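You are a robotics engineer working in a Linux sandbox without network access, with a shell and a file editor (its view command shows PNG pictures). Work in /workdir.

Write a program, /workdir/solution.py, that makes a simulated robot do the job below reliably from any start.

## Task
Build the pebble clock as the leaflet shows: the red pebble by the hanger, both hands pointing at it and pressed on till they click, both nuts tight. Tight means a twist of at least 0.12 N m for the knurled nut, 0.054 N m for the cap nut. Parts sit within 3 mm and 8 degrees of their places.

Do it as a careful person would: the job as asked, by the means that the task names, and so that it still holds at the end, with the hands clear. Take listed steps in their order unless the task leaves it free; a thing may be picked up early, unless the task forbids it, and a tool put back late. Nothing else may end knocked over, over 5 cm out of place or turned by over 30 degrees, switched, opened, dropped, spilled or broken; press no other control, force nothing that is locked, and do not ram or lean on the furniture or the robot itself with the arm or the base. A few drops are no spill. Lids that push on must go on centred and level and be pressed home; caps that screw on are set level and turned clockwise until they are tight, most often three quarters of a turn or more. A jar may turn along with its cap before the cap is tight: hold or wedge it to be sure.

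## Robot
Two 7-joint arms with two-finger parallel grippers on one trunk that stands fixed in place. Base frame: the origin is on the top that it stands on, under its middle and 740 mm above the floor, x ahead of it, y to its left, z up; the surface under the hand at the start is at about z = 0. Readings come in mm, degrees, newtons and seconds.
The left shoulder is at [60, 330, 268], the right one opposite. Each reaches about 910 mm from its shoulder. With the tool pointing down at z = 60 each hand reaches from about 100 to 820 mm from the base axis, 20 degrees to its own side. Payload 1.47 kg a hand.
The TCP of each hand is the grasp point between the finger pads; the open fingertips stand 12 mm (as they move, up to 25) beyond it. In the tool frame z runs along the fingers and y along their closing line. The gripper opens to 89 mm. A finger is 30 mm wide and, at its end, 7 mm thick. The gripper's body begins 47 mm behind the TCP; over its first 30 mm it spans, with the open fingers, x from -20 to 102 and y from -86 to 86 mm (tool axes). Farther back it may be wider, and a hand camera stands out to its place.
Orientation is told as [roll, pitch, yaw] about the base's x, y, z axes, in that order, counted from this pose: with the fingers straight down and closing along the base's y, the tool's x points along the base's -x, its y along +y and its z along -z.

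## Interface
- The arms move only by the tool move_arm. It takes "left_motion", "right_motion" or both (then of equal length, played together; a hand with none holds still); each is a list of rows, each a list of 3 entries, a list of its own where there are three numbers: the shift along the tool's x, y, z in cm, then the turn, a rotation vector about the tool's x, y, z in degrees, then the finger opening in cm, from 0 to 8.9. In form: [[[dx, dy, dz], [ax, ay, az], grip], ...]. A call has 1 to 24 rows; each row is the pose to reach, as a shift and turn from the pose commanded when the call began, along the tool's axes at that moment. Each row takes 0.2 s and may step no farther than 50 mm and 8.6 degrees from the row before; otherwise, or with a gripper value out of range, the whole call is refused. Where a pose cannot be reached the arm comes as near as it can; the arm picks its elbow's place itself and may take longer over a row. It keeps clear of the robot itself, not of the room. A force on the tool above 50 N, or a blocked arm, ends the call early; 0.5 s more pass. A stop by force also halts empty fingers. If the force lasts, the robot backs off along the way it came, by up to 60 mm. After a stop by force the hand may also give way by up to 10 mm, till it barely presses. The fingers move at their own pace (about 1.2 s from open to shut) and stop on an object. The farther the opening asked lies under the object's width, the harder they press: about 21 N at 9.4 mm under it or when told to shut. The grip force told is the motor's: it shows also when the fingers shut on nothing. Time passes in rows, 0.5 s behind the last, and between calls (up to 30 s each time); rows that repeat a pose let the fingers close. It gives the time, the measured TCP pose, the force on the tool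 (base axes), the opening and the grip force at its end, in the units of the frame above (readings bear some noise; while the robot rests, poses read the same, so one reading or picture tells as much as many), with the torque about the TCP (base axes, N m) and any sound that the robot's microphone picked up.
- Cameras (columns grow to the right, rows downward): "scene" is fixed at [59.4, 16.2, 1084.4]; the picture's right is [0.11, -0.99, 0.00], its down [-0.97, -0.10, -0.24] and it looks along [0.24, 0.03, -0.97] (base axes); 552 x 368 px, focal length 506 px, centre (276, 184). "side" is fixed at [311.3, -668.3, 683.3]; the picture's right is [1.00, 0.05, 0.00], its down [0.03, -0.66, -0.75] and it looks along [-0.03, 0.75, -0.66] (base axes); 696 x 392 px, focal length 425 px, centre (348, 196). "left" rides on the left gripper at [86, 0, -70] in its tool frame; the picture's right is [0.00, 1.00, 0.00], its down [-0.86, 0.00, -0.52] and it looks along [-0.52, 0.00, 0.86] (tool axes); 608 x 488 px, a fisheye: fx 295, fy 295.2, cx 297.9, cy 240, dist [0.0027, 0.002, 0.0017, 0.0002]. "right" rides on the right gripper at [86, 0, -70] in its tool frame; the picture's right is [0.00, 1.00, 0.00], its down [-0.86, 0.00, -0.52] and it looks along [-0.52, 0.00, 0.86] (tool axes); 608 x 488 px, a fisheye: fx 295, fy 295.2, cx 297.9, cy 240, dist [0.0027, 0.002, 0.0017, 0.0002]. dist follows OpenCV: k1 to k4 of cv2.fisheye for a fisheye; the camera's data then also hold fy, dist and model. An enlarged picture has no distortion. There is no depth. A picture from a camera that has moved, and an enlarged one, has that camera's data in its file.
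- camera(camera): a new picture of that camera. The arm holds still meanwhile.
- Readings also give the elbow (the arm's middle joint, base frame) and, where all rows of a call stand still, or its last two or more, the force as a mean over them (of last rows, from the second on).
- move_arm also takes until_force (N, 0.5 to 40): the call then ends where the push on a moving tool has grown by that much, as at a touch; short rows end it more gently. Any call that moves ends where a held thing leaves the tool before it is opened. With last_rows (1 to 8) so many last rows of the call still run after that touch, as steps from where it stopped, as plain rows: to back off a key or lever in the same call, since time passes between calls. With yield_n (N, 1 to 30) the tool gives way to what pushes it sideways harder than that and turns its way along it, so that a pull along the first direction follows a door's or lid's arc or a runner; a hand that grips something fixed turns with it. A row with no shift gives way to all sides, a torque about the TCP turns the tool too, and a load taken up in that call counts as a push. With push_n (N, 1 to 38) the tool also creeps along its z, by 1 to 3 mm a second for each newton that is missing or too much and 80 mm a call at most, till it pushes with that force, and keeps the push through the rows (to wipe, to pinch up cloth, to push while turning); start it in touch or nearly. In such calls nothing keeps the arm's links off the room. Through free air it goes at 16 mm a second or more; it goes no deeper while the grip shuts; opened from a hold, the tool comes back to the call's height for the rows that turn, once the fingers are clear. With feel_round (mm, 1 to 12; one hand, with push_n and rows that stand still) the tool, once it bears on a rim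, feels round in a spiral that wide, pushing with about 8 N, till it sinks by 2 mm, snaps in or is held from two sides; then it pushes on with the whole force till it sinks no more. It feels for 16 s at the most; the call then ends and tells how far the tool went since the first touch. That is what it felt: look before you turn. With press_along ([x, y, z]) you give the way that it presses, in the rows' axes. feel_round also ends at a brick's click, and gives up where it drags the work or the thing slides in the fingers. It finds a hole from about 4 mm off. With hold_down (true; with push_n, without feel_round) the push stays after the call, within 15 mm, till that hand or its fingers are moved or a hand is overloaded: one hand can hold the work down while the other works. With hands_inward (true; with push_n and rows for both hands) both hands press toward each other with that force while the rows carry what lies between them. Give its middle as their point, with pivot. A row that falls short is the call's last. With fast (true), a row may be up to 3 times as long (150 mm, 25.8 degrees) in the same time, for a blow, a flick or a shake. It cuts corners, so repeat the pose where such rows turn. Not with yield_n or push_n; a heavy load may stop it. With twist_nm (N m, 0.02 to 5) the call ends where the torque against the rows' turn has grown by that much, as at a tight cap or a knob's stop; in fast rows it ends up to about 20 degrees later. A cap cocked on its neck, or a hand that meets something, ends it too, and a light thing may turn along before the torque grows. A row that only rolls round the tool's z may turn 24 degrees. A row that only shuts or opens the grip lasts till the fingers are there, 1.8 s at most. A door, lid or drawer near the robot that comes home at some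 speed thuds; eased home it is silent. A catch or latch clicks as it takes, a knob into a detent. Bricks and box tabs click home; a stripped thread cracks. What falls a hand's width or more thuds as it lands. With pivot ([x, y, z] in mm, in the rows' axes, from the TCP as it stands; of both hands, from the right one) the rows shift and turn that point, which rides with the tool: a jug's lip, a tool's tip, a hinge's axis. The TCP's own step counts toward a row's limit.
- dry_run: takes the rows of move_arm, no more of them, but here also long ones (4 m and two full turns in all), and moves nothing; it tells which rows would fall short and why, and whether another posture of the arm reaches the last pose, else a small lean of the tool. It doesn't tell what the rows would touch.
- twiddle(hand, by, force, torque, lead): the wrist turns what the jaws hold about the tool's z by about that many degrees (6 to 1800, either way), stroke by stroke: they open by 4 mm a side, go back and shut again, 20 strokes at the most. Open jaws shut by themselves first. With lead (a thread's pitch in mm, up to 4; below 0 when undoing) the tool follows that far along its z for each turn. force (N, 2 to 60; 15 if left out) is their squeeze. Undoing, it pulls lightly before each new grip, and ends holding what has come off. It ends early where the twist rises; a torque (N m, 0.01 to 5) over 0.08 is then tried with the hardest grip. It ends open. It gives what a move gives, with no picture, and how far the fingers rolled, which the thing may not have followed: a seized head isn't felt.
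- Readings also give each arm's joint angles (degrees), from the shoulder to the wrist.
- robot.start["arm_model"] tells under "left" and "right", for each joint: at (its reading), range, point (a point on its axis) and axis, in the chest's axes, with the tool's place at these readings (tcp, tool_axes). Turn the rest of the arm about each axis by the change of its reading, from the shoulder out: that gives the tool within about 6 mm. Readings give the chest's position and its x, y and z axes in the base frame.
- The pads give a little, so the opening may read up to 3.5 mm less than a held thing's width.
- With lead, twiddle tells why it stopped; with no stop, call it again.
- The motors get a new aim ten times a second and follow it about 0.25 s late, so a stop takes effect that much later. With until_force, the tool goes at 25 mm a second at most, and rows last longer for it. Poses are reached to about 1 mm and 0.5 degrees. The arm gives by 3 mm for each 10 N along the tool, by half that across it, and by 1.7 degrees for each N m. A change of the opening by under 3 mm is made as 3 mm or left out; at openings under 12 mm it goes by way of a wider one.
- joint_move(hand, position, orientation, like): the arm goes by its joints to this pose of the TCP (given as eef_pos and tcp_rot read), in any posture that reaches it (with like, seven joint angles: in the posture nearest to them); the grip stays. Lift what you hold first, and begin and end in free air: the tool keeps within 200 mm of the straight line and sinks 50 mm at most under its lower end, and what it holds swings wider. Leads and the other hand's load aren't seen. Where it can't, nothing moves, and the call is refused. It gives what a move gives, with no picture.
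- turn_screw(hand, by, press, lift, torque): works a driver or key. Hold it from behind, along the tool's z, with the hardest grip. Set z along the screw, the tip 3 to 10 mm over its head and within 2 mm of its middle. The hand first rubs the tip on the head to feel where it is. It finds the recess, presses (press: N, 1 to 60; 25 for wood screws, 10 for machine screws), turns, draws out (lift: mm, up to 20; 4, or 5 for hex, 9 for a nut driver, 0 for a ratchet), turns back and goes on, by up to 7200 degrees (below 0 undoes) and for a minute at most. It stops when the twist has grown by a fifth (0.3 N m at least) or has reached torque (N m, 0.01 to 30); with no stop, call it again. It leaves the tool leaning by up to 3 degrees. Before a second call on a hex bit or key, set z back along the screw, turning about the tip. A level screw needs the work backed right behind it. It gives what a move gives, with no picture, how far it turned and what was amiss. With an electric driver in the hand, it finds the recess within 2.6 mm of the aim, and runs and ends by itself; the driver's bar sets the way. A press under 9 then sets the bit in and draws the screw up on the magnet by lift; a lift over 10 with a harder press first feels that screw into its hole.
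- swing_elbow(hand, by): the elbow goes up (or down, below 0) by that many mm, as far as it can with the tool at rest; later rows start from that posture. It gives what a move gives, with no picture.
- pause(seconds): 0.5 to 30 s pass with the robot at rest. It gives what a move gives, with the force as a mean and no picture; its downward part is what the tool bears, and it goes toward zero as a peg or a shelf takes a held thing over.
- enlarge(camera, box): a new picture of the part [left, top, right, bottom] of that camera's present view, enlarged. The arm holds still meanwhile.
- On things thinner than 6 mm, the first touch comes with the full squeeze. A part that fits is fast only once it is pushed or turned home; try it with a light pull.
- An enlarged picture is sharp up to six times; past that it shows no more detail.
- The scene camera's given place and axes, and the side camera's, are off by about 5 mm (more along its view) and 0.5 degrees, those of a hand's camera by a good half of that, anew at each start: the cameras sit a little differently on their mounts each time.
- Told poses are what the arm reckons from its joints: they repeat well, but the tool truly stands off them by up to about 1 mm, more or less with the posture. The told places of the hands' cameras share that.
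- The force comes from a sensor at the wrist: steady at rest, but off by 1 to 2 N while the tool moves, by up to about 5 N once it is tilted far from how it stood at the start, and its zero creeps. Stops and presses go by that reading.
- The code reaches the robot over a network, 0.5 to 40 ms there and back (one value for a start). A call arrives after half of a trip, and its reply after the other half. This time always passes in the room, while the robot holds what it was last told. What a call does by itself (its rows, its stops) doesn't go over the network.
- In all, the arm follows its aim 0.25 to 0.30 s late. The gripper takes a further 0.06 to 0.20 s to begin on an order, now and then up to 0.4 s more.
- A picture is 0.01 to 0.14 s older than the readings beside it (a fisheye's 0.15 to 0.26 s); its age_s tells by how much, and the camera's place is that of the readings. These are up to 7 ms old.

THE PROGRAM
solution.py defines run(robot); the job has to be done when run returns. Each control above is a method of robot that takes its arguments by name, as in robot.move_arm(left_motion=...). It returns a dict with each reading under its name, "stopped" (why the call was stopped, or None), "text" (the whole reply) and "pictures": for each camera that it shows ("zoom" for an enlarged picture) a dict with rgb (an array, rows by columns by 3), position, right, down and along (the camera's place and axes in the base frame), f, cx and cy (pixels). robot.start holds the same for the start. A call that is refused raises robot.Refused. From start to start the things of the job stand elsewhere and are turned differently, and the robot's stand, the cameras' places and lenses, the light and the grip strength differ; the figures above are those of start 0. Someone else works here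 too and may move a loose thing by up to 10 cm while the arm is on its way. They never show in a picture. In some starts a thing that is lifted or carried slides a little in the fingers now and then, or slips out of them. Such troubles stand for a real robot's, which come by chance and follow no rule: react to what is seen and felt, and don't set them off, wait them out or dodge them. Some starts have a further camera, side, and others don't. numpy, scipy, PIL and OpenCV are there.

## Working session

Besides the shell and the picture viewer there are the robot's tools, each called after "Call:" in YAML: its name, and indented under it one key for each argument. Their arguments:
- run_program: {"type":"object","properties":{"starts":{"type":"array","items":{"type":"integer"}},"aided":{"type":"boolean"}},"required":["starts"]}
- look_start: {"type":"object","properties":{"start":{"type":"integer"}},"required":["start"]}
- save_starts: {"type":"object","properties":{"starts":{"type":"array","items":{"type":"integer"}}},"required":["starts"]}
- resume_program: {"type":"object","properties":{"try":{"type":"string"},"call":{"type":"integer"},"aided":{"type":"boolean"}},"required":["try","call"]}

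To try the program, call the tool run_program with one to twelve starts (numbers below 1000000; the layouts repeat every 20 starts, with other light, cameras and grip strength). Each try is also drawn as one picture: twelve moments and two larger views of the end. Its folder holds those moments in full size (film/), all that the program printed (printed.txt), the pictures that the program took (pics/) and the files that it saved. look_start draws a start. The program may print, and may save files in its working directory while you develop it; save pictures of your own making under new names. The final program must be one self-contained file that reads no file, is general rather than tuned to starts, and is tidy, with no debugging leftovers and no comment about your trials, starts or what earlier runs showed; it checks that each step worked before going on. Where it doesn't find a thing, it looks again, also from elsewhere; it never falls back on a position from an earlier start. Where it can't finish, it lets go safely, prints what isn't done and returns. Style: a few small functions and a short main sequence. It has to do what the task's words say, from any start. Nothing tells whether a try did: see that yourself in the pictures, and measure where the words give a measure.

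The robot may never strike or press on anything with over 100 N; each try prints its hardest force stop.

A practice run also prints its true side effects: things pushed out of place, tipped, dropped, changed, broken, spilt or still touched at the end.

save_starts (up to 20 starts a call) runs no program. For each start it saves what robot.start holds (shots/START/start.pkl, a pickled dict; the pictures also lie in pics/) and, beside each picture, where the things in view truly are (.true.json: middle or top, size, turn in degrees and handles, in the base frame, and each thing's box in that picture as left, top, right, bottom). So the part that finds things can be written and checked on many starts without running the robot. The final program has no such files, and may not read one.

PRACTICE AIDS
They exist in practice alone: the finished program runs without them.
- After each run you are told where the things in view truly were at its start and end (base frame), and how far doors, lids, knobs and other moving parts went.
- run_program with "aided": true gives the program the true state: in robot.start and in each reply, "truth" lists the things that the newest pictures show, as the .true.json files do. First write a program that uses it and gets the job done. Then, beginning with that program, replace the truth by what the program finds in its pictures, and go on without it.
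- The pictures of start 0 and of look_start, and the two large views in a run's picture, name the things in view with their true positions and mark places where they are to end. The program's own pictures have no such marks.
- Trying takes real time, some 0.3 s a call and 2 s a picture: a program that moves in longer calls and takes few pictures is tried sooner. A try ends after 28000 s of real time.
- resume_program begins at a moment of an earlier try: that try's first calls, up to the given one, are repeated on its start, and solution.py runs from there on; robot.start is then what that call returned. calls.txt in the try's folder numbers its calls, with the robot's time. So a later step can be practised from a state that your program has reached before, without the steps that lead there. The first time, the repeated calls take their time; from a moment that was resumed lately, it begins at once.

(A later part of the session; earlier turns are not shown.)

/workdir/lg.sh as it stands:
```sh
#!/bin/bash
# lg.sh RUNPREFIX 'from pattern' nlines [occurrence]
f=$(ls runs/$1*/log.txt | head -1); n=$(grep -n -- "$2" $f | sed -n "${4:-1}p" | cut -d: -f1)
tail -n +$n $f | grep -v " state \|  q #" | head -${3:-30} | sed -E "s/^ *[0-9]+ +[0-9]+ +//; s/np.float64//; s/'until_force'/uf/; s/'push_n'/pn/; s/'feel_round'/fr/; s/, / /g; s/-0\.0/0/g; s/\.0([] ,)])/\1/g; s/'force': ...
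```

```bash
cd /workdir && W=175 ./lg.sh 036_start0 "PLAN" 400 | grep -B15 "Looking" | grep -v "^--" | head -34;  W=175 ./lg.sh 036_start0 "PLAN" 400 | grep -A4 "Looking" | grep locate
```

```text
inspect #395 grey p [271 132.2 43] t0 h-138 n 79 sc 0.83 fill 0.97 OK ('d' [0.4 0.1 0.1] [0 0 1]) | true d[0.5 0.3 0.3] t0 y-137.0
FITTED grey p [271.5 132.3 43.1] t0 h-137 8
PLAN grey p [319.9 366.7 29.2] t0 h-129 l yaw -84 lean 0 roll 0 off 0 depth 7.2 w 21.2 -> [59 34] [361 100 61] yaw -84 tip 0 t0 short 0 cost [17] 2.1s
inspect #397 grey p [319.9 366.7 29.2] t0 h-129 n 70 sc 0.87 fill 0.99 OK ('d' [0.9 -0.6 0] [0 0 -2]) | true d[0.8 0.2 0.3] t0 y-129.0
#400 l 3 {uf: 4} [320 366 46.4] [0 0 -84] F [0.8 0.9 0.2] g30.0/0 
#401 l 1 {} [320 366.1 46.4] [0 0 -84] F [0.7 0.8 0.2] g20.8/18 
#402 l 2 {uf: 6} [320.1 366 61.5] [0 0 -84] F [0.6 0.6 -0.3] g20.8/17 
dial [300 70.9 0] 355.3 ('true' [299.6 71.3] -5)
inspect #405 grey p [361.3 100 92.3] t0 h-131 n 55 sc 0.73 fill 0.97 OK ('d' [0.1 0.1 0] [0 0 -1]) | true d[0.4 0.1 0.4] t0 y-129.0
#409 l 12 {uf: 2.5} [360.2 99.2 60.5] [0 0 -84] F [0.9 0.7 0.4] g20.4/17  STOP12 touch
#410 l 5 {pn: 10} [361 98.6 59.4] [-1 1 -84] F [-2.4 2.8 8.7] g19.9/16 
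#411 l 5 {pn: 1} [361 99.8 59.5] [-1 0 -84] F [-0.3 1.1 2.8] g19.9/16 
#412 l 1 {} [360.9 99.7 59] [0 0 -84] F [-0.2 0.5 2] g29.5/0 
dial [299.8 70.7 0] 355.4 ('true' [299.6 71.3] -5)
inspect #415 grey p [361.2 99.8 43] t0 h-130 n 102 sc 0.44 fill 0.92 NO ('d' [1.5 -0.1 6.4] [0 0 -11]) | true d[1.8 -0.3 6.5] t0 y-125.0
Looking again: the grey pebble is not on its seat
#501 l 5 {pn: 4} [245.3 105.2 75.3] [0 -35 52] F [-0.1 1.8 4] g20.8/17 
#502 l 10 {uf: 2.5} [245.3 105.1 75.4] [0 -35 52] F [0.1 0.9 1.1] g20.8/17  STOP3 touch
#503 l 5 {pn: 8 fr: 2.5} [246.5 100.9 70.4] [0 -35 51] F [1.7 2.8 6.4] g19.9/21  the left : [0.9 -3.9 -4.9]
#504 l 6 {uf: 2.5} [245.2 100.5 70.5] [0 -35 52] F [1.1 1.2 0.9] g19.9/20  STOP3 touch
#505 l 5 {pn: 10} [245.3 100.1 70.3] [0 -35 52] F [0.4 1.7 6.9] g19.9/21 
#506 l 5 {pn: 1} [244.8 100.6 70.4] [0 -35 52] F [0.7 1.1 0.2] g19.9/20 
#507 l 1 {} [244.8 100.6 70.4] [0 -35 52] F [0.7 1.2 -0.1] g29.5/0 
dial [301.9 69 0] 354.7 ('true' [299.6 71.3] -5)
inspect #510 grey p [246.4 108.4 43] t0 h99 n 87 sc 0.53 fill 0.82 OK ('d' [0.2 0 1.8] [-1 0 -5]) | true d[-0.4 -8.7 -7] t113 y-111.0
dial [301.7 68.2 0] 355.4 ('true' [299.6 71.3] -5)
#518 l 7 {uf: 2.5} [245.7 106.6 79.2] [0 0 -165] F [0.9 0.8 0.5] g7.6/0  STOP4 touch
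#519 l 5 {pn: 12} [246.3 106.4 71.6] [0 0 -165] F [1.2 0 4] g7.9/0 
#520 l 5 {pn: 1} [246.3 106.6 72.8] [0 0 -165] F [0.4 -0.3 2.5] g7.6/0 
dial [300.1 70.9 0] 355.3 ('true' [299.6 71.3] -5)
inspect #524 grey p [244.2 109.6 43] t1 h94 n 32 sc 0.00 fill 0.25 NO ('d' [-0.2 -0.1 8.7] [0 0 7]) | true d[18 -13.6 2.9] t92 y-22.0
Looking again: the grey pebble is not on its seat
locate dark [361 100 43] 3 l [('bla' 0.55 0.36) ('gre' 0.8 0.4) ('hou' 0 0.3)] -> grey p [361.2 100.9 43.6] t0 h-125 | true d[0.2 0.9 0.7] t0 y-125 12s
locate dark [228 123 43] 3 l [('bla' 0.55 0.27) ('gre' 0.79 0.39) ('hou' 0.45 0.26)] -> grey p [228.9 129.1 42.9] t94 h66 | true d[0.5 0.8 0.3] t92 y-22 14s
```

```bash
cd /workdir && grep -v " state " runs/036_start7/log.txt | sed -n '/PLAN red/,$p' | head -40 | sed -E "s/^ *[0-9]+ +[0-9]+ +//; s/, / /g; s/\.0([] ,)])/\1/g" | cut -c1-170
```

```text
PLAN red pe [285 -151.3 12.8] t65 h-107 l yaw 88 lean -10 roll 0 off -12.5 depth 2 w 24.7 -> [68 -0] [297 59 68] yaw 80 tip 55 t0 short 1.9 cost [63] 2.3s
inspect #221 red pe [285 -151.3 12.8] t65 h-107 n 0 sc 0.00 fill -1.00 NO ('d' [0 0 0] [0 0 0]) | true none
Looking again: the red pebble is no longer where it was
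strays 5 loose 14 fitted 1
locate red [293 -172 9] 3 r [('red' 0.78 0.6) ('min' 0 0.25)] -> red pe [293.8 -171.9 10.1] t174 h-57 | true d[-0.4 1.4 0.6] t173 y-4 11s
PLAN red pe [293.8 -171.9 10.1] t174 h-57 r yaw -87 lean 46 roll 0 off -10 depth 4.5 w 27 -> None [490 -362 29] yaw -87 tip 10 t119 short 0.2 cost [inf 103.8] 2.6s
#251 r 22 {} [265.7 -172.7 106.8] [0 25 -164] F [-0.8 0.6 0.1] g35.5/0  right hand out of reach approached as far as the arm can: row 15 (row
Looking again: row 1 steps farther than a row can; nothing moved
#252 r 19 {} [261.5 -185.1 116.7] [0 24 -165] F [-1.1 0.7 0] g35.5/0  right hand out of reach approached as far as the arm can: row 1 (row 
Looking again: the right arm did not get where it should
strays 0 loose 15 fitted 1
PLAN red pe [293.8 -171.9 10.1] t174 h-57 r yaw -87 lean 46 roll 0 off -10 depth 3.2 w 27 -> None [485 -359 31] yaw -72 tip 20 t109 short 2.5 cost [inf 112.2] 2.4s
#275 r 22 {} [324 -250 181.6] [-1 35 -166] F [-0.6 0.6 0.1] g36.0/0  right hand out of reach approached as far as the arm can: row 22 (row
Looking again: row 1 steps farther than a row can; nothing moved
strays 0 loose 15 fitted 1
PLAN red pe [293.8 -171.9 10.1] t174 h-57 r yaw -87 lean 46 roll 0 off -10 depth 4.5 w 27 -> None [490 -362 29] yaw -87 tip 10 t119 short 0.2 cost [inf 111.9] 2.6s
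#298 r 22 {} [311 -225.5 182.5] [0 35 -161] F [-1.1 0.8 0.1] g36.5/0  right hand out of reach approached as far as the arm can: row 20 (row
Looking again: row 1 steps farther than a row can; nothing moved
strays 0 loose 15 fitted 1
PLAN red pe [293.8 -171.9 10.1] t174 h-57 r yaw -87 lean 38 roll 0 off -10 depth 1.5 w 27 -> None [480 -358 31] yaw -57 tip 28 t109 short 4.1 cost [inf 113] 2.3s
inspect #326 red pe [293.8 -171.9 10.1] t174 h-57 n 88 sc 0.86 fill 0.91 OK ('d' [-0.1 -0.1 -0.1] [0 0 -1]) | true d[-0.5 1.3 0.6] t173 y-4.0
#328 r 3 {'until_force': 4} [295.1 -178.5 35] [-0 38 -88] F [-0.6 0.6 0.5] g36.0/0 
#329 r 1 {} [295 -178.4 34.9] [-0 38 -88] F [-0.4 0.7 0.4] g26.4/23 
#330 r 2 {'until_force': 6} [294.4 -178.6 49] [0 38 -87] F [-0.5 0.7 0.1] g26.4/23 
#332 r 2 {'until_force': 3} [479.5 -358.1 30.7] [-0 -28 -58] F [-0.9 0.4 -0.1] g26.4/23 
#333 r 1 {} [480.2 -359.2 30.9] [-0 -28 -58] F [-0.9 0.6 0.2] g36.0/0 
locate red [490 -375 15] 3 r [('red' 0.84 0.72) ('min' 0 0.31)] -> red pe [490.5 -379.8 10] t127 h-64 | true d[-0.1 1.4 0.8] t125 y20 7s
PLAN red pe [490.5 -379.8 10] t127 h-64 r yaw -229 lean -10 roll 0 off -7 depth 4.5 w 25.9 -> None [546 -369 32] yaw -229 tip 38 t80 short 0 cost [inf 40.1] 3.0s
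inspect #343 red pe [490.5 -379.8 10] t127 h-64 n 84 sc 0.87 fill 0.98 OK ('d' [-0.3 0.1 -0] [0 0 1]) | true d[-0.4 1.5 0.8] t125 y20.0
#347 r 3 {'until_force': 4} [497.2 -387 28.4] [0 -10 131] F [-0.8 0.5 0.2] g35.2/0 
#348 r 1 {} [497.2 -387 28.3] [0 -10 131] F [-0.8 0.5 0.2] g25.3/23 
#349 r 2 {'until_force': 6} [497.4 -387.6 43.1] [-0 -10 131] F [-0.9 0.3 -0.5] g25.3/23 
#351 r 2 {'until_force': 3} [545.4 -369.7 32.3] [-0 38 131] F [-0.9 0.4 0] g25.3/22 
#352 r 1 {} [545.4 -369.7 32.3] [-0 38 131] F [-0.8 0.3 0] g34.7/0 
locate red [550 -375 12] 3 r [('red' 0.84 0.69) ('min' 0 0.27)] -> red pe [559.3 -387.8 9.8] t174 h-56 | true d[-1 1.6 0.3] t173 y15 7s
PLAN red pe [559.3 -387.8 9.8] t174 h-56 r yaw 34 lean -10 roll 0 off -3.5 depth 4.5 w 23.5 -> None [516 -453 30] yaw -251 tip 46 t124 short 0.4 cost [inf 96.1] 6.3s
inspect #362 red pe [559.3 -387.8 9.8] t174 h-56 n 96 sc 0.86 fill 0.86 OK ('d' [0.3 0 -0] [-0 -0 0]) | true d[-0.6 1.6 0.3] t173 y15.0
#365 r 3 {'until_force': 4} [553.1 -392.5 29.2] [0 -10 34] F [-0.9 0.6 0.4] g32.0/0 
#366 r 1 {} [553.1 -392.4 29.2] [-0 -10 34] F [-1 0.5 0.6] g23.2/24 
#367 r 2 {'until_force': 6} [554.6 -391.7 43.7] [0 -10 34] F [-1.2 0.4 0.1] g23.2/24 
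```

```bash
cd /workdir && ls && wc -l src/*.py dev.py && cat mk.sh && cat src/a_base.py src/b_kit.py
```

```text
base.py
cal.py
col.py
dev.py
e1.py
e10.py
e11.py
e12.py
e13.py
e14.py
e15.py
e16.py
e2.py
e3.py
e4.py
e5.py
e6.py
e7.py
e8.py
e9.py
exp1.py
exp2.py
gs.py
lg.sh
lib.py
m1.py
m2.py
mk.sh
mont.py
off.py
pics
radii.pkl
runs
shape.py
shape2.py
shape_black.pkl
shape_grey.pkl
shape_red.pkl
shots
solution.py
src
st.py
start0
t1.py
t10.py
t11.py
t12.py
t13.py
t14.py
t2.py
t3.py
t4.py
t5.py
t6.py
t7.py
t8.py
t9.py
tr.py
v
x1.py
x2.py
   95 src/a_base.py
  131 src/b_kit.py
  225 src/c_see.py
  215 src/d_table.py
  211 src/e_arm.py
  160 src/f_plan.py
  390 src/g_job.py
  112 dev.py
 1539 total
#!/bin/bash
# mk.sh -> clean solution.py;  mk.sh dev [opts] [RUNPREFIX NNNN] -> with harness (and a saved state)
cd /workdir
cat src/[a-g]_*.py > solution.py
if [ "$1" = dev ]; then printf '\nVERBOSE=False; ONLY=None; SKIP_GREY=False; DUMP=False; STATE=None\n%s\n' "$2" >> solution.py
  if [ -n "$3" ]; then printf 'N0=%d; STATE="%s"\n' $((10#$4)) "$(cat runs/$3*/$(printf %04d $((10#$4))).state)" >> solution.py; fi
  cat dev.py >> solution.py; fi
python3 -c "import runpy; runpy.run_path('solution.py')" && wc -l solution.py
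"""Builds the pebble clock. Lengths are in mm, angles in degrees, all in the base frame."""
import functools
import heapq
import itertools
from types import SimpleNamespace

import cv2
import numpy as np
from scipy.linalg import block_diag
from scipy.ndimage import gaussian_filter1d
from scipy.optimize import least_squares
from scipy.spatial.transform import Rotation

UP = np.array([0., 0., 1.])
DOWN = np.diag([-1., 1., -1.])
CAMERA = np.array([86.5, 0., -70.])     # the hand camera in the tool frame
TIP = 24.8                              # fingertips beyond the TCP at small openings
OPEN = 89.
FLOOR = 72.                             # the hands and their loads travel above this height


class Trouble(Exception):
    """A step did not go as planned; looking again and retrying may help."""


# ---------------------------------------------------------------- geometry

def unit(v):
    v = np.asarray(v, float)
    return v / np.maximum(np.linalg.norm(v, axis=-1, keepdims=True), 1e-9)


def dist(a, b):
    return np.linalg.norm(np.subtract(a, b), axis=-1)


def rot(vector):
    return cv2.Rodrigues(np.radians(np.asarray(vector, float)))[0]


def rotvec(R):
    return Rotation.from_matrix(R).as_rotvec(degrees=True)


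def spin(angle):
    return rot(UP * angle)


def tool(yaw, lean=0):
    """A tool orientation; a lean above 0 lifts the camera's side."""
    return spin(yaw) @ rot([0, lean, 0]) @ DOWN


def upright(R):
    """The nearest orientation with its z axis straight up."""
    return rot(unit(np.cross(R[:, 2], UP) + [1e-7, 0, 0]) * angle(R[:, 2], UP)) @ R


def heading(v):
    return np.degrees(np.arctan2(v[1], v[0]))


def angle(a, b):
    return np.degrees(np.arccos(np.clip((unit(a) * unit(b)).sum(-1), -1, 1)))


def wrap(a):
    return (a + 180) % 360 - 180


def grid(*axes):
    return np.array(list(itertools.product(*axes)), float)


def circle(radius, z, n=24):
    a = np.arange(n) * 2 * np.pi / n
    return np.c_[radius * np.cos(a), radius * np.sin(a), np.full(n, z)]


def cheapest(options, *stages, limit=np.inf):
    """Best-first search over (cost, option) pairs; each stage refines an option at added cost."""
    order, heap = itertools.count(), []

    def push(base, stage, pairs):
        for cost, option in pairs:
            if base + cost < limit:
                heapq.heappush(heap, (base + cost, next(order), stage, option))

    push(0, 0, options)
    while heap:
        cost, _, stage, option = heapq.heappop(heap)
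        if stage == len(stages):
            return cost, option
        push(cost, stage + 1, stages[stage](*option))
    return np.inf, None

# ---------------------------------------------------------------- the kit

FACE, FRAME, INNER, OUTER, RING = 34., 42., 99., 120., 68.   # the dial's heights and half widths
SHAFT, WALL = 66.5, 285.
FLAT = 22.5     # a hub sits firmly in the fingers at this angle to the blade, and every 45 degrees on

# The stones' radii in tenths of a mm, along a spiral of 160 directions from top to peg.
RED_STONE = """
    100 99 102 103 98 106 103 104 107 100 111 109 101 112 106 114 112 101 118 114 106 116 110
    123 117 100 124 115 118 114 105 130 119 105 123 118 128 117 101 130 116 117 118 110 137 124
    104 127 118 130 115 102 134 120 117 123 120 138 121 103 123 117 130 116 108 139 128 116 122
    124 134 116 104 124 123 129 120 119 141 125 112 118 124 130 115 111 131 132 128 120 129 134
    120 113 120 131 126 117 121 140 134 126 119 133 124 118 118 129 139 126 116 127 131 127 125
    122 136 120 116 121 135 137 127 117 126 122 121 123 127 135 121 116 120 127 126 123 120 124
    118 116 117 118 118 113 113 113 111 110 108 107 105 104 103 101 100 98 97 96 95 94"""
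BLACK_STONE = """
    90 93 91 93 95 91 97 96 95 99 94 102 101 95 104 101 102 104 97 108 107 102 109 104 110 108
    102 109 110 110 111 107 113 110 111 114 111 113 111 113 112 109 115 112 113 120 111 119 114
    112 116 109 121 119 107 120 116 113 119 112 126 119 110 118 109 119 128 111 123 120 116 117
    109 128 128 110 121 111 118 122 115 127 128 117 115 107 128 135 115 123 116 122 115 111 130
    141 121 116 108 127 126 119 124 126 127 112 108 130 143 124 119 114 124 117 114 123 136 129
    113 110 124 131 120 119 124 122 114 113 122 133 124 117 118 119 123 116 118 123 119 116 115
    117 117 114 113 114 112 110 108 107 105 104 103 101 100 98 97 96 95 94"""
GREY_STONE = """
    72 72 75 73 74 76 73 77 74 76 80 75 78 77 76 83 78 80 82 77 83 78 81 89 81 84 81 80 91 82 86
    90 83 86 79 85 99 87 85 86 86 92 83 88 97 89 85 83 90 104 88 87 90 93 88 85 92 103 90 86 88
    99 100 90 93 96 96 87 91 102 112 89 90 93 106 96 93 102 104 93 91 96 114 114 91 99 101 102
    96 99 115 116 93 98 102 112 109 98 114 112 99 103 105 123 125 96 111 112 106 110 105 126 127
    100 114 109 117 123 105 124 120 105 115 109 128 132 108 122 112 115 120 113 126 126 113 118
    111 122 121 117 118 116 114 113 111 113 112 110 108 107 105 104 103 101 100 98 97 96 95 94"""


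def cylinder(radius, low, high):
    return np.vstack([circle(radius, z) for z in (low, (low + high) / 2, high)])


def pebble(radii):
    k = np.arange(160) + .5
    z, a = 1 - k / 80, k * np.pi * (3 - 5 ** .5)
    spiral = np.c_[np.sqrt(1 - z * z)[:, None] * np.c_[np.cos(a), np.sin(a)], z]
    return [spiral * np.array(radii.split(), float)[:, None] / 10, cylinder(3, -14, -9), cylinder(3, -19, -14)]


def clock_hand(length, widest, half):
    xs = np.r_[np.linspace(6, widest, int(widest / 7))[:-1], np.linspace(widest, length, 3)]
    cuts = [grid([x], (-y, y), (-4.5, -2.8)) for x, y in zip(xs, np.interp(xs, (4, widest, length), (2.9, half, 0)))]
    return [cylinder(7.5, -4.5, 4.5)] + [np.vstack(ends) for ends in zip(cuts, cuts[1:])]


# Each part is a list of convex pieces. The first is gripped; z is up and x along the blade.
SHAPES = {
    'red pebble': pebble(RED_STONE),
    'black pebble': pebble(BLACK_STONE),
    'grey pebble': pebble(GREY_STONE),
    'hour hand': clock_hand(38.3, 23.5, 5.4),
    'minute hand': clock_hand(54.3, 34, 4.1),
    'knurled nut': [cylinder(10.1, -4.3, 4.3)],
    'cap nut': [np.vstack([cylinder(6.9, -4.6, 5), circle(6.2, 6.8), circle(3, 7.8)])],
}
COLOURS = {'red pebble': 'red', 'black pebble': 'dark', 'grey pebble': 'dark', 'hour hand': 'dark',
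           'minute hand': 'red', 'knurled nut': 'brass', 'cap nut': 'brass'}

# How parts of a kind go on. seat: height of the part's origin when it is home; entry: how far above
# that it first meets its hole or the shaft; home: how far above that it slides freely; reach: how
# far below the origin the fingers may go; slack: how far above its seat it may be let go.
PEBBLE = SimpleNamespace(seat=43., entry=10., home=6., reach=7.3, slack=5.)
FITS = {
    'knurled nut': SimpleNamespace(seat=38., entry=32.5, home=10., reach=2., slack=0, pitch=1.25, torque=.2),
    'red pebble': PEBBLE, 'black pebble': PEBBLE, 'grey pebble': PEBBLE,
    'hour hand': SimpleNamespace(seat=47.5, entry=23.5, home=3.5, reach=3.3, slack=0),
    'minute hand': SimpleNamespace(seat=57.3, entry=13.7, home=3.5, reach=3.3, slack=0),
    'cap nut': SimpleNamespace(seat=66.5, entry=4.7, home=6., reach=1.6, slack=0, pitch=.7, torque=.09),
}
MARKS = ['red pebble'] + ['grey pebble' if hour % 3 else 'black pebble' for hour in range(1, 12)]
HOLES = circle(RING, 0, 12) * [1, -1, 1]

# The leaflet's steps, each a list of seats: a kind of part and its place in the dial's frame.
STEPS = [[('knurled nut', 0., 0.)], [(kind, x, y) for kind, (x, y, _) in zip(MARKS, HOLES)],
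         [('hour hand', 0., 0.)], [('minute hand', 0., 0.)], [('cap nut', 0., 0.)]]


class Part:
    def __init__(self, kind, p, R):
        self.kind, self.p, self.R = kind, np.array(p, float), R

    def pieces(self):
        return [piece @ self.R.T + self.p for piece in SHAPES[self.kind]]

    def visible(self):
        """Its pieces that have its colour, in its own frame."""
        return SHAPES[self.kind][:1 if 'pebble' in self.kind else None]

    def points(self):
        return np.vstack(self.pieces())

    def tilt(self):
        return angle(self.R[:, 2], UP)

    def moved(self, p, R):
        """This part as seen from outside a frame at (p, R) in which it is now given."""
        return Part(self.kind, p + R @ self.p, R @ self.R)

    def within(self, p, R):
        return self.moved(-R.T @ p, R.T)


def gripper_boxes(gap):
    """Boxes (x, y and z limits in the tool frame) around the two fingers and the rest of the hand."""
    g = gap / 2
    tip = TIP - max(0, gap - 40) ** 2 / 190
    fingers = [box for s in (-1, 1) for box in (
        ((-15.5, 15.5), (s * g, s * (g + 7)), (tip - 40, tip)),
        ((-9, 9), (s * g, s * (g + 13.5)), (tip - 45, tip - 9)))]
    body = [((-14, 14), (-g - 30, g + 30), (-50, tip - 45)), ((-20, 20), (-g - 50, g + 50), (-75, -38)),
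            ((-40, 40), (-52, 52), (-130, -53)), ((38, 103), (-22, 22), (-105, -60)),
            ((-62, -30), (-28, 28), (-125, -78)), ((-50, 50), (-50, 50), (-290, -130))]
    return fingers + body


def surface(box, step):
    points = grid(*(np.linspace(a, b, int(abs(b - a) / step) + 2) for a, b in box))
    return points[(points[..., None] == np.array(box)).any((1, 2))]


@functools.cache
def gripper_points(shut, opened):
    """Points on the fingers as they move between two openings, and on the rest of the hand."""
    boxes = gripper_boxes(opened)
    fingers = np.vstack([surface(box, 5) for box in boxes[:4] + gripper_boxes(shut)[0:4:2]])
    return fingers, np.vstack([surface(box, 16) for box in boxes[4:]])
```

```bash
cd /workdir && cat src/c_see.py src/d_table.py
```

```text
# ---------------------------------------------------------------- pictures

CORNER, SIZE = np.array([-80., -700.]), (840, 1400)    # maps have 1 mm cells: x down, y across


def disc(diameter):
    return cv2.getStructuringElement(cv2.MORPH_ELLIPSE, (int(diameter) | 1,) * 2)


def morph(mask, how, diameter):
    return cv2.morphologyEx(mask.astype(np.uint8), how, disc(diameter)) > 0


def contours(mask):
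    found = cv2.findContours(mask.astype(np.uint8), cv2.RETR_EXTERNAL, cv2.CHAIN_APPROX_NONE)[0]
    return sorted(found, key=cv2.contourArea, reverse=True)


def fill(shape, outlines):
    mask = np.zeros(shape, np.uint8)
    for points in outlines:
        hull = cv2.convexHull(np.round(np.clip(points, -3e4, 3e4) * 8).astype(np.int32))
        cv2.fillConvexPoly(mask, hull, 1, shift=3)
    return mask > 0


def cells(points):
    return (np.asarray(points)[..., :2] - CORNER)[..., ::-1]


def lookup(image, uv):
    u, v = np.moveaxis(np.rint(uv).astype(np.int32), -1, 0)
    return image[np.clip(v, 0, image.shape[0] - 1), np.clip(u, 0, image.shape[1] - 1)]


def sample(image, uv):
    return cv2.remap(image, uv.astype(np.float32), None, cv2.INTER_LINEAR, borderMode=cv2.BORDER_REPLICATE)


class View:
    """An enlarged picture of a hand camera, with that camera's calibration applied."""

    def __init__(self, picture, arm):
        self.arm, self.pose, self.gap = arm, arm.pose(), arm.gap()
        self.rgb = cv2.GaussianBlur(picture['rgb'].astype(np.float32), (0, 0), 1.)
        self.shape, self.f = self.rgb.shape[:2], picture['f']
        self.centre = np.array([picture['cx'], picture['cy']])
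        u, _, v = np.linalg.svd(np.array([picture[k] for k in ('right', 'down', 'along')]).T)
        self.told = np.array(picture['position']), u @ v
        self.hidden = self.correct(arm.mount, arm.bias).fingers()

    def correct(self, mount, bias):
        p, A = self.told
        self.p, self.A = p + A @ mount[:3] + bias, A @ rot(mount[3:])
        return self

    def px(self, points):
        d = (np.asarray(points, float) - self.p) @ self.A
        return d[..., :2] / np.maximum(d[..., 2:], 1) * self.f + self.centre

    def ray(self, uv):
        d = (np.asarray(uv, float) - self.centre) / self.f
        return unit(np.concatenate([d, np.ones_like(d[..., :1])], -1) @ self.A.T)

    def on(self, uv, z):
        d = self.ray(uv)
        return self.p + d * ((z - self.p[2]) / d[..., 2:])

    def scale(self, point):
        return self.f / dist(self.p, point)

    def shows(self, points):
        uv = self.px(points)
        return ((uv >= 0) & (uv < self.shape[::-1])).all(-1)

    def cover(self, solids):
        """The pixels covered by these convex solids."""
        return fill(self.shape, [self.px(s) for s in solids])

    def fingers(self):
        p, R = self.pose
        return self.cover([grid(*box) @ R.T + p for box in gripper_boxes(self.gap)[:4]])

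    def flat(self, image, z):
        """The image as a map of the level plane at height z."""
        corners = np.float32([[0, 0], [0, 400], [400, 400], [400, 0]])
        H = cv2.getPerspectiveTransform(corners, np.float32(cells(self.on(corners, z))))
        return cv2.warpPerspective(image.astype(np.float32), H, SIZE[::-1])

    def colour(self, name, strict=False):
        """The pixels of one material, told by their colour against the dial's white."""
        r, g, b = np.moveaxis(np.log(self.rgb / self.arm.white + .03), -1, 0)
        warm, green, light = r - b, g - (r + b) / 2, (r + g + b) / 3
        plain = (green > -.09) & (green < .13)
        blue, wood = warm < -.35, plain & (warm > .1) & (warm < .4)
        if name == 'dark':
            blend = morph(blue, cv2.MORPH_DILATE, 7) & morph(wood, cv2.MORPH_DILATE, 7)
            grey = ~blue & ~blend & (((warm < -.065) & (light < -.2)) | ((warm < .1) & (light < -.7)))
            sunk = cv2.morphologyEx(light, cv2.MORPH_BLACKHAT, np.ones((int(30 * self.f / self.p[2]),) * 2))
            shaded = (sunk > .7) & (light < -1.2) & (warm > -.25)
            return plain & (grey | ((warm < .1) & (light < -1.65)) if strict else grey | shaded)
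        return {'blue': blue, 'wood': wood,
                'red': (green < -.09) & (warm > .15), 'brass': (green > .13) & (warm > 0)}[name]


# ---------------------------------------------------------------- fitting a part to its outlines

TURNS = np.vstack([[spin(a) for a in range(0, 360, 1)], Rotation.random(1500, random_state=0).as_matrix()])
SHIFTS = np.random.default_rng(0).normal(0, 1, (len(TURNS), 3)) * [3, 3, 5]


def outline(view, colour, near, reach):
    """The edges of the patch of this colour near a point."""
    scale, spot = view.scale(near), tuple(map(float, view.px(near)))
    mask = morph(morph(view.colour(colour) & ~view.hidden, cv2.MORPH_OPEN, .6 * scale), cv2.MORPH_CLOSE, 1.6 * scale)
    blobs = [(cv2.pointPolygonTest(c, spot, True) / scale, cv2.contourArea(c) / scale ** 2, c) for c in contours(mask)[:8]]
    blobs = sorted((b for b in blobs if b[0] > -reach and b[1] > 12), key=lambda b: -min(b[0], 0) - b[1] ** .5)
    rays = edges(view, [c for _, _, c in blobs], scale, .7)
    return rays[dist(rays @ np.r_[near, 1], 0) < 42]


def edges(view, borders, scale, search):
    """The edges found within some mm of the first border. Each is a ray, given as the plane that
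    grazes the part there and the plane across that (normal and offset)."""
    if not borders:
        return np.zeros((0, 2, 4))
    c, every = borders[0][:, 0].astype(float), max(2, int(.9 * scale))
    c, along = c[::every], unit(gaussian_filter1d(c, 1.1 * scale, 0, order=1, mode='wrap'))[::every]
    out, steps = np.c_[-along[:, 1], along[:, 0]], np.arange(-search - .2, search + .25, .1) * scale
    profile = sample(np.sqrt(view.rgb), c[:, None] + out[:, None] * steps[:, None])
    contrast = dist(profile[:, 4:], profile[:, :-4])
    c = c + out * steps[2:-2][contrast.argmax(1), None]
    beyond = c + out * scale
    good = (contrast.max(1) > .45) & ~lookup(view.hidden, beyond) & ((beyond > 0) & (beyond < view.shape[::-1])).all(1)
    grazing = unit(np.cross(view.ray(c), view.ray(c + along)))
    normals = np.stack([grazing, np.cross(grazing, view.ray(c))], 1)[good]
    return np.concatenate([normals, -normals @ view.p[:, None]], -1)


def misfit(pieces, rays, p, R):
    """For each pose and ray: the gap to the nearest piece, how far aside that touches, and its lever."""
    normals, across = (np.float32(rays[:, k, :3] @ R) for k in (0, 1))
    tops = np.stack([piece[(normals @ np.float32(piece.T)).argmax(-1)] for piece in pieces])
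    gaps, aside = ((tops * n).sum(-1) + p @ rays[:, k, :3].T + rays[:, k, 3] for k, n in enumerate((normals, across)))
    aside = np.maximum(abs(aside) - 7, 0)
    nearest = (gaps ** 2 + aside ** 2).argmin(0), *np.indices(gaps.shape[1:])
    return gaps[nearest], aside[nearest], tops[nearest] @ R.transpose(0, 2, 1)


def settle(pieces, sides, p, R, widths, firm=0):
    """Robust Gauss-Newton steps for many poses at once, and how well they then fit (0 to 1).

    sides holds the rays of each view, which may all be shifted a little. firm (6 x 6) holds the
    poses near their start."""
    rays, shifts = np.vstack(sides), block_diag(*(side[:, 0, :3] for side in sides))
    n, hold = rays[:, 0, :3], block_diag(np.zeros((6, 6)) + firm, np.eye(3 * len(sides)) * 4)
    damping, total = np.diag([.1] * 3 + [.002] * (len(hold) - 3)), np.zeros((len(p), len(hold), 1))
    fixed = [np.broadcast_to(a, (len(p), *a.shape)) for a in (n, shifts)]
    for width in widths:
        gaps, aside, levers = misfit(pieces, rays, p, R)
        gaps = gaps + total[:, 6:, 0] @ shifts.T
        agree = 1 / (1 + (gaps ** 2 + aside ** 2) / width ** 2)
        J = np.concatenate([fixed[0], np.cross(levers, n) * np.pi / 180, fixed[1]], -1)
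        JW = (J * agree[..., None] ** 2).transpose(0, 2, 1)
        step = -np.linalg.solve(JW @ J + hold + damping, JW @ gaps[..., None] + hold @ total)
        total += step
        p, R = p + step[:, :3, 0], Rotation.from_rotvec(step[:, 3:6, 0], degrees=True).as_matrix() @ R
    return p, R, agree.mean(1)


def polish(part, views, firm=0):
    """The part fitted to the edges along its own silhouettes, and how well it fits."""
    p, R = part.p, part.R
    for search in (1.6, .9):
        solids = [piece @ R.T + p for piece in part.visible()]
        sides = [edges(v, contours(v.cover(solids) & ~v.hidden), v.scale(p), search) for v in views]
        if sum(map(len, sides)) < 10:
            return part, 0
        (p,), (R,), (score,) = settle(part.visible(), sides, p[None], R[None], (.8, .5, .3, .3, .3), firm)
    part = Part(part.kind, p, R)
    return part, score * (np.median([filled(view, part) for view in views]) > .72)


def stiffness(axes, give):
    """A hold on a pose that may be off by so much along and about the axes."""
    frame = np.kron(np.eye(2), axes)
    return frame @ np.diag(.5 / np.square(give)) @ frame.T


def recognise(kind, views, sides, near):
    """Such a part posed to explain the views, and how well it fits their edges and their patches."""
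    pieces, rays = Part(kind, UP, DOWN).visible(), np.vstack(sides)
    middle = least_squares(lambda x: rays.reshape(-1, 4) @ np.r_[x, 1], near, loss='cauchy', f_scale=15).x
    p, R = middle + SHIFTS - TURNS @ np.mean([piece.mean(0) for piece in pieces], 0), TURNS
    for every, widths, keep in ((len(rays) // 70 + 1, (5, 3, 2, 1.2, .8), 120), (2, (1.5, 1, .6, .4, .3), 10), (1, (.3,) * 6, 1)):
        p, R, scores = settle(pieces, [side[::every] for side in sides], p, R, widths)
        best = np.argsort(-scores * (1 + .05 * (R[:, 2, 2] > .98)))[:keep]
        p, R = p[best], R[best]
    flip = kind == 'knurled nut' and R[0, 2, 2] < 0
    part, score = polish(Part(kind, p[0], R[0] @ DOWN if flip else R[0]), views)
    if part.tilt() < (4.5 if 'hand' in kind else 14):
        part, score = polish(Part(kind, part.p, upright(part.R)), views, stiffness(np.eye(3), (9, 9, 9, .01, .01, 9)))
    return part, score, scores.max()


def follow(part, view, firm):
    """The part near its expected pose as one view shows it, and how well it fits."""
    rays = outline(view, COLOURS[part.kind], part.p, 8)
    if len(rays) < 10:
        return part, 0
    p, R, _ = settle(part.visible(), [rays], part.p[None], part.R[None], (5, 3, 2, 1.2, .8, .5, .4), firm)
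    return polish(Part(part.kind, p[0], R[0]), [view], firm)


def filled(view, part):
    """The share of the part's visible silhouette that has the part's colour."""
    inside = view.cover([piece @ part.R.T + part.p for piece in part.visible()]) & ~view.hidden
    mask = morph(view.colour(COLOURS[part.kind]), cv2.MORPH_CLOSE, 3 * view.scale(part.p))
    return (mask & inside).sum() / max(inside.sum(), 1)


def shown(part, views, default):
    return max((filled(view, part) for view in views if view.shows(part.p)), default=default)


# ---------------------------------------------------------------- the table

class Dial:
    """The dial's pose; its x axis points to the hanger."""

    def __init__(self, x, y, yaw, z=0.):
        self.p, self.yaw, self.R = np.array([x, y, z]), yaw, spin(yaw)

    def at(self, points):
        return np.asarray(points, float) @ self.R.T + self.p

    def holes(self):
        return self.at(HOLES + UP * FACE)

    def seat(self, kind, x, y):
        return self.at([x, y, FITS[kind].seat])

    def solids(self):
        """The four sides of the frame, then the hanger."""
        side = grid((INNER, OUTER), (-OUTER, OUTER), (FACE, FRAME))
        hanger = grid((OUTER, 150), (-14, 14), (30, FRAME))
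        return [self.at(side @ spin(a).T) for a in (0, 90, 180, 270)] + [self.at(hanger)]

    def body(self):
        return self.at(grid((-OUTER, OUTER), (-OUTER, OUTER), (21, FRAME)))


def find_dial(views):
    """The dial's rough pose up to quarter turns: a light square within a dark frame."""
    seen = sum(v.flat(~v.hidden, 38) for v in views)
    light = sum(v.flat(np.log(v.rgb[..., 1] + 5) * ~v.hidden, 38) for v in views) / np.maximum(seen, 1e-3)
    light = cv2.resize(np.where(seen > .5, light, np.median(light[seen > .5])), None, fx=.5, fy=.5)
    best = (0,)
    for yaw in range(0, 90, 3):
        square = [fill((181, 181), [(grid((-h, h), (-h, h), [0]) @ spin(yaw).T)[:, 1::-1] / 2 + 90])
                  for h in (84, 96, 103, 116)]
        inner, frame = square[1] & ~square[0], square[3] & ~square[2]
        match = cv2.filter2D(light, -1, inner / inner.sum() - frame / frame.sum())
        best = max(best, (match.max(), *(np.array(np.unravel_index(match.argmax(), match.shape)) * 2 + CORNER), yaw))
    if best[0] < .7:
        raise Trouble('the dial is not in view')
    return Dial(*best[1:])


def refine_dial(dial, views, reach=9):
    """The dial's exact pose from the inner edges of its frame, or None if they are not there."""
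    steps, rows = np.arange(-reach, reach, .25), []
    for view, side in itertools.product(views, (0, 90, 180, 270)):
        R = dial.R @ spin(side)
        z = FRAME if (view.p - dial.p) @ R[:, 0] > INNER else FACE
        along = np.arange(-84, 85, 4.)
        scan = grid(along, INNER + steps, [z])[:, [1, 0, 2]].reshape(len(along), -1, 3) @ R.T + dial.p
        profile = sample(view.rgb[..., 1] / view.arm.white[1], view.px(scan))
        fall = -gaussian_filter1d(profile, 4, order=1)
        good = (fall.max(1) > .012) & view.shows(scan).all(1) & ~lookup(view.hidden, view.px(scan)).any(1)
        rows += [(*R[:2, 0], -np.radians(s), 1, steps[k]) for s, k in zip(along[good], fall.argmax(1)[good])]
    rows = np.array(rows).reshape(-1, 5)
    if len(rows) < 25:
        return None
    fit = least_squares(lambda x: np.r_[rows[:, :4] @ x - rows[:, 4], x[3]], np.zeros(4), loss='cauchy', f_scale=.4)
    agree = rows[abs(fit.fun[:-1]) < .9, :2]
    if np.linalg.eigvalsh(agree.T @ agree)[0] < 8 or len(agree) < .55 * len(rows):
        return None
    return Dial(*(dial.p[:2] + fit.x[:2]), dial.yaw + fit.x[2])


def turn_to_hanger(dial, views):
    brass = np.max([v.flat(v.colour('brass'), 38) for v in views], 0)
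    choices = [Dial(*dial.p[:2], dial.yaw + a) for a in (0, 90, 180, 270)]
    shares = [lookup(brass, cells(d.at(circle(9, 0) + [136, 0, 0]))).mean() for d in choices]
    if max(shares) < .4:
        raise Trouble('the hanger is not in view')
    return choices[np.argmax(shares)]


def find_mats(views):
    """The two blue mats with their racks, and the nuts' posts, as lists of solids."""
    seen = sum(v.flat(~v.hidden, 8) for v in views)
    blue = sum(v.flat(v.colour('blue') & ~v.hidden, 8) for v in views) / np.maximum(seen, .5) > .55
    blocks, posts = [], []
    for c in contours(morph(blue, cv2.MORPH_OPEN, 9)):
        (u, v), (a, b), turn = cv2.minAreaRect(c)
        if cv2.contourArea(c) < 18000:
            break
        p, R = np.r_[CORNER + (v, u), 0], spin((45 - turn) % 90 - 45)
        if max(a, b) < 205:
            shapes = [grid((-h, h), (-h, h), (0, z)) for h, z in ((90, 8), (80, 20))]
        else:
            shapes = [grid((-115, 115), (-95, 95), (0, 8)), grid((10, 110), (-55, 55), (0, 20))]
            posts += [(cylinder(r, 8, z) + [-30, y, 0]) @ R.T + p
                      for y, r, z in ((22, 7, 14), (22, 3, 19), (-30, 6, 14), (-30, 3, 19))]
        blocks += [s @ R.T + p for s in shapes]
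    return blocks, posts


def largest(mask):
    labels = cv2.connectedComponents(np.uint8(mask))[1]
    return labels == np.bincount(labels[mask]).argmax()


def find_walls(views, known):
    """Safe heights for unseen places and large unknown things; the largest is the leaflet, leaning back."""
    bare = np.max([v.flat(morph(v.colour('wood'), cv2.MORPH_OPEN, 7), 0) for v in views], 0) > .5
    bare = morph(bare, cv2.MORPH_OPEN, 7) | fill(SIZE, [cells(s) for s in known])
    walls = morph(morph(~largest(bare), cv2.MORPH_CLOSE, 9), cv2.MORPH_OPEN, 45)
    leaflet = largest(walls)
    heights = np.where(leaflet, 25 + 3.5 * leaflet.cumsum(0), 45 + cv2.distanceTransform(np.uint8(walls), cv2.DIST_L2, 3))
    return np.float32(np.minimum(heights, WALL) * walls)


def raise_to(heights, solids):
    for solid in sorted(solids, key=lambda s: s[:, 2].max()):
        inside = fill(SIZE, [cells(solid)])
        heights[inside] = np.maximum(heights[inside], solid[:, 2].max())
    return heights


STAND = [grid((-80, 77), (-29, 29), (0, 108)), cylinder(57, 0, 70) - [8, 0, 0], cylinder(35, 0, 900) - [10, 0, 0],
         *(cylinder(r, 0, z) + [60, y, 0] for y in (-330, 330) for r, z in ((66, 20), (58, WALL)))]


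class Table:
    """What is known of the things on the table."""

    def __init__(self):
        self.dial, self.blocks, self.posts = None, [], []
        self.wall_heights = np.full(SIZE, WALL, np.float32)
        self.loose, self.fitted = [], {}        # fitted: by seat, in the dial's frame

    def parts(self, but=None):
        fitted = [part.moved(self.dial.p, self.dial.R) for part in self.fitted.values()]
        return [part for part in self.loose if part is not but] + fitted

    def open_seats(self):
        """The free seats of the first step that is not done."""
        return next(filter(None, ([seat for seat in step if seat not in self.fitted] for step in STEPS)), [])

    def lacking(self, colour):
        """The kinds of this colour of which not all parts are known."""
        wanted, known = [seat[0] for step in STEPS for seat in step], [part.kind for part in self.parts()]
        return [kind for kind in SHAPES if COLOURS[kind] == colour and known.count(kind) < wanted.count(kind)]

    def sits_on(self, part, seat):
        """Whether the part is in its hole or on the shaft, though perhaps not yet home."""
        home = self.dial.seat(*seat)
        return (part.kind == seat[0] and dist(part.p[:2], home[:2]) < 2.5 and part.tilt() < 12
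                and -2.5 < part.p[2] - home[2] < FITS[part.kind].home + 1.5)

    def misaim(self, part):
        """By how much a hand has to turn to point to the hanger."""
        return wrap(self.dial.yaw - heading(part.R[:, 0])) if 'hand' in part.kind else 0

    def fit(self, part, seat):
        self.fitted[seat] = part.within(self.dial.p, self.dial.R)

    def forget_missing(self, views):
        """Drops the parts that these views do not show in their places."""
        self.loose = [part for part in self.loose if shown(part, views, 1) > .7]
        self.fitted = {seat: part for seat, part in self.fitted.items()
                       if 'pebble' not in part.kind or shown(part.moved(self.dial.p, self.dial.R), views, 1) > .7}

    def clutter(self, parts):
        """The solids of these parts and of the other things that can hide one or be mistaken for it."""
        if self.dial is None:
            return []
        shaft = [self.dial.at(cylinder(r, FACE, z)) for r, z in ((4.5, FRAME), (3, SHAFT))]
        return self.dial.solids() + shaft + STAND[:2] + [s for part in parts for s in part.pieces()]

    def ground(self):
        face = [self.dial.at(grid((-INNER, INNER), (-INNER, INNER), [FACE]))] if self.dial else []
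        return raise_to(np.zeros(SIZE, np.float32), self.blocks + face)

    def heights(self, but=None, more=()):
        heights = np.maximum(self.ground(), self.wall_heights)
        return raise_to(heights, self.clutter(self.parts(but)) + self.posts + STAND + list(more))

    def screen(self, view, near, colour):
        """Hides the pixels in which a part of this colour near this point cannot be told from other things."""
        parts = [part for part in self.parts() if COLOURS[part.kind] == colour or part.points()[:, 2].max() > near[2]]
        solids = [s for s in self.clutter(parts) if dist(s[:, :2], near[:2]).min() < 260]
        solids += [s for s in self.posts if dist(s.mean(0)[:2], near[:2]) > 7]
        if near[2] < FACE - 8:
            solids.append(self.dial.body())
        view.hidden = morph(view.cover(solids) | view.hidden, cv2.MORPH_DILATE, 2.4 * view.scale(near))
        return view

    def map(self, views):
        self.blocks, self.posts = find_mats(views)
        near_stand = grid((-80, 110), (-420, 420), [0])
        self.wall_heights = find_walls(views, self.blocks + [self.dial.body(), near_stand])

    def strays(self, views):
        """Colour and rough place of the part-sized blobs that nothing known explains, best seen first."""
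        ground, walls = self.ground(), morph(self.wall_heights > 0, cv2.MORPH_ERODE, 11)
        seated = [Part(seat[0], self.dial.seat(*seat), self.dial.R) for seat in self.open_seats()]
        found = [(-np.inf, COLOURS[part.kind], part.p) for part in seated if shown(part, views, 0) > .55]
        holes = [circle(4, 0) + hole for hole in self.dial.holes()]
        for view in views:
            scale = view.f / view.p[2]
            known = morph(view.cover(self.clutter(self.parts()) + holes + STAND) | view.hidden, cv2.MORPH_DILATE, 6 * scale)
            bare = view.colour('wood') | view.colour('blue') | view.cover([self.dial.body()])
            for colour in ('brass', 'red', 'dark'):
                mask = morph(view.colour(colour, strict=True) & ~known, cv2.MORPH_OPEN, 2.5 * scale)
                for c in contours(morph(mask, cv2.MORPH_CLOSE, 3 * scale)):
                    middle, z = c[:, 0].mean(0), FACE + 8
                    for _ in range(2):
                        z = lookup(ground, cells(view.on(middle, z))) + 9
                    p, rim = view.on(middle, z), contours(morph(fill(view.shape, [c]), cv2.MORPH_DILATE, 10 * scale))[0]
                    area = cv2.contourArea(np.float32(view.on(c[:, 0], z)[:, :2]))
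                    free = lookup(bare, rim).mean()
                    if 85 < area < 1700 and free > .7 and 20 < p[0] < 620 and not lookup(walls, cells(p)):
                        found.append((angle(view.p - p, UP) - min(area, 250) / 8 - 60 * free, colour, p))
        return [(colour, p) for _, colour, p in sorted(found, key=lambda f: f[0])]
```

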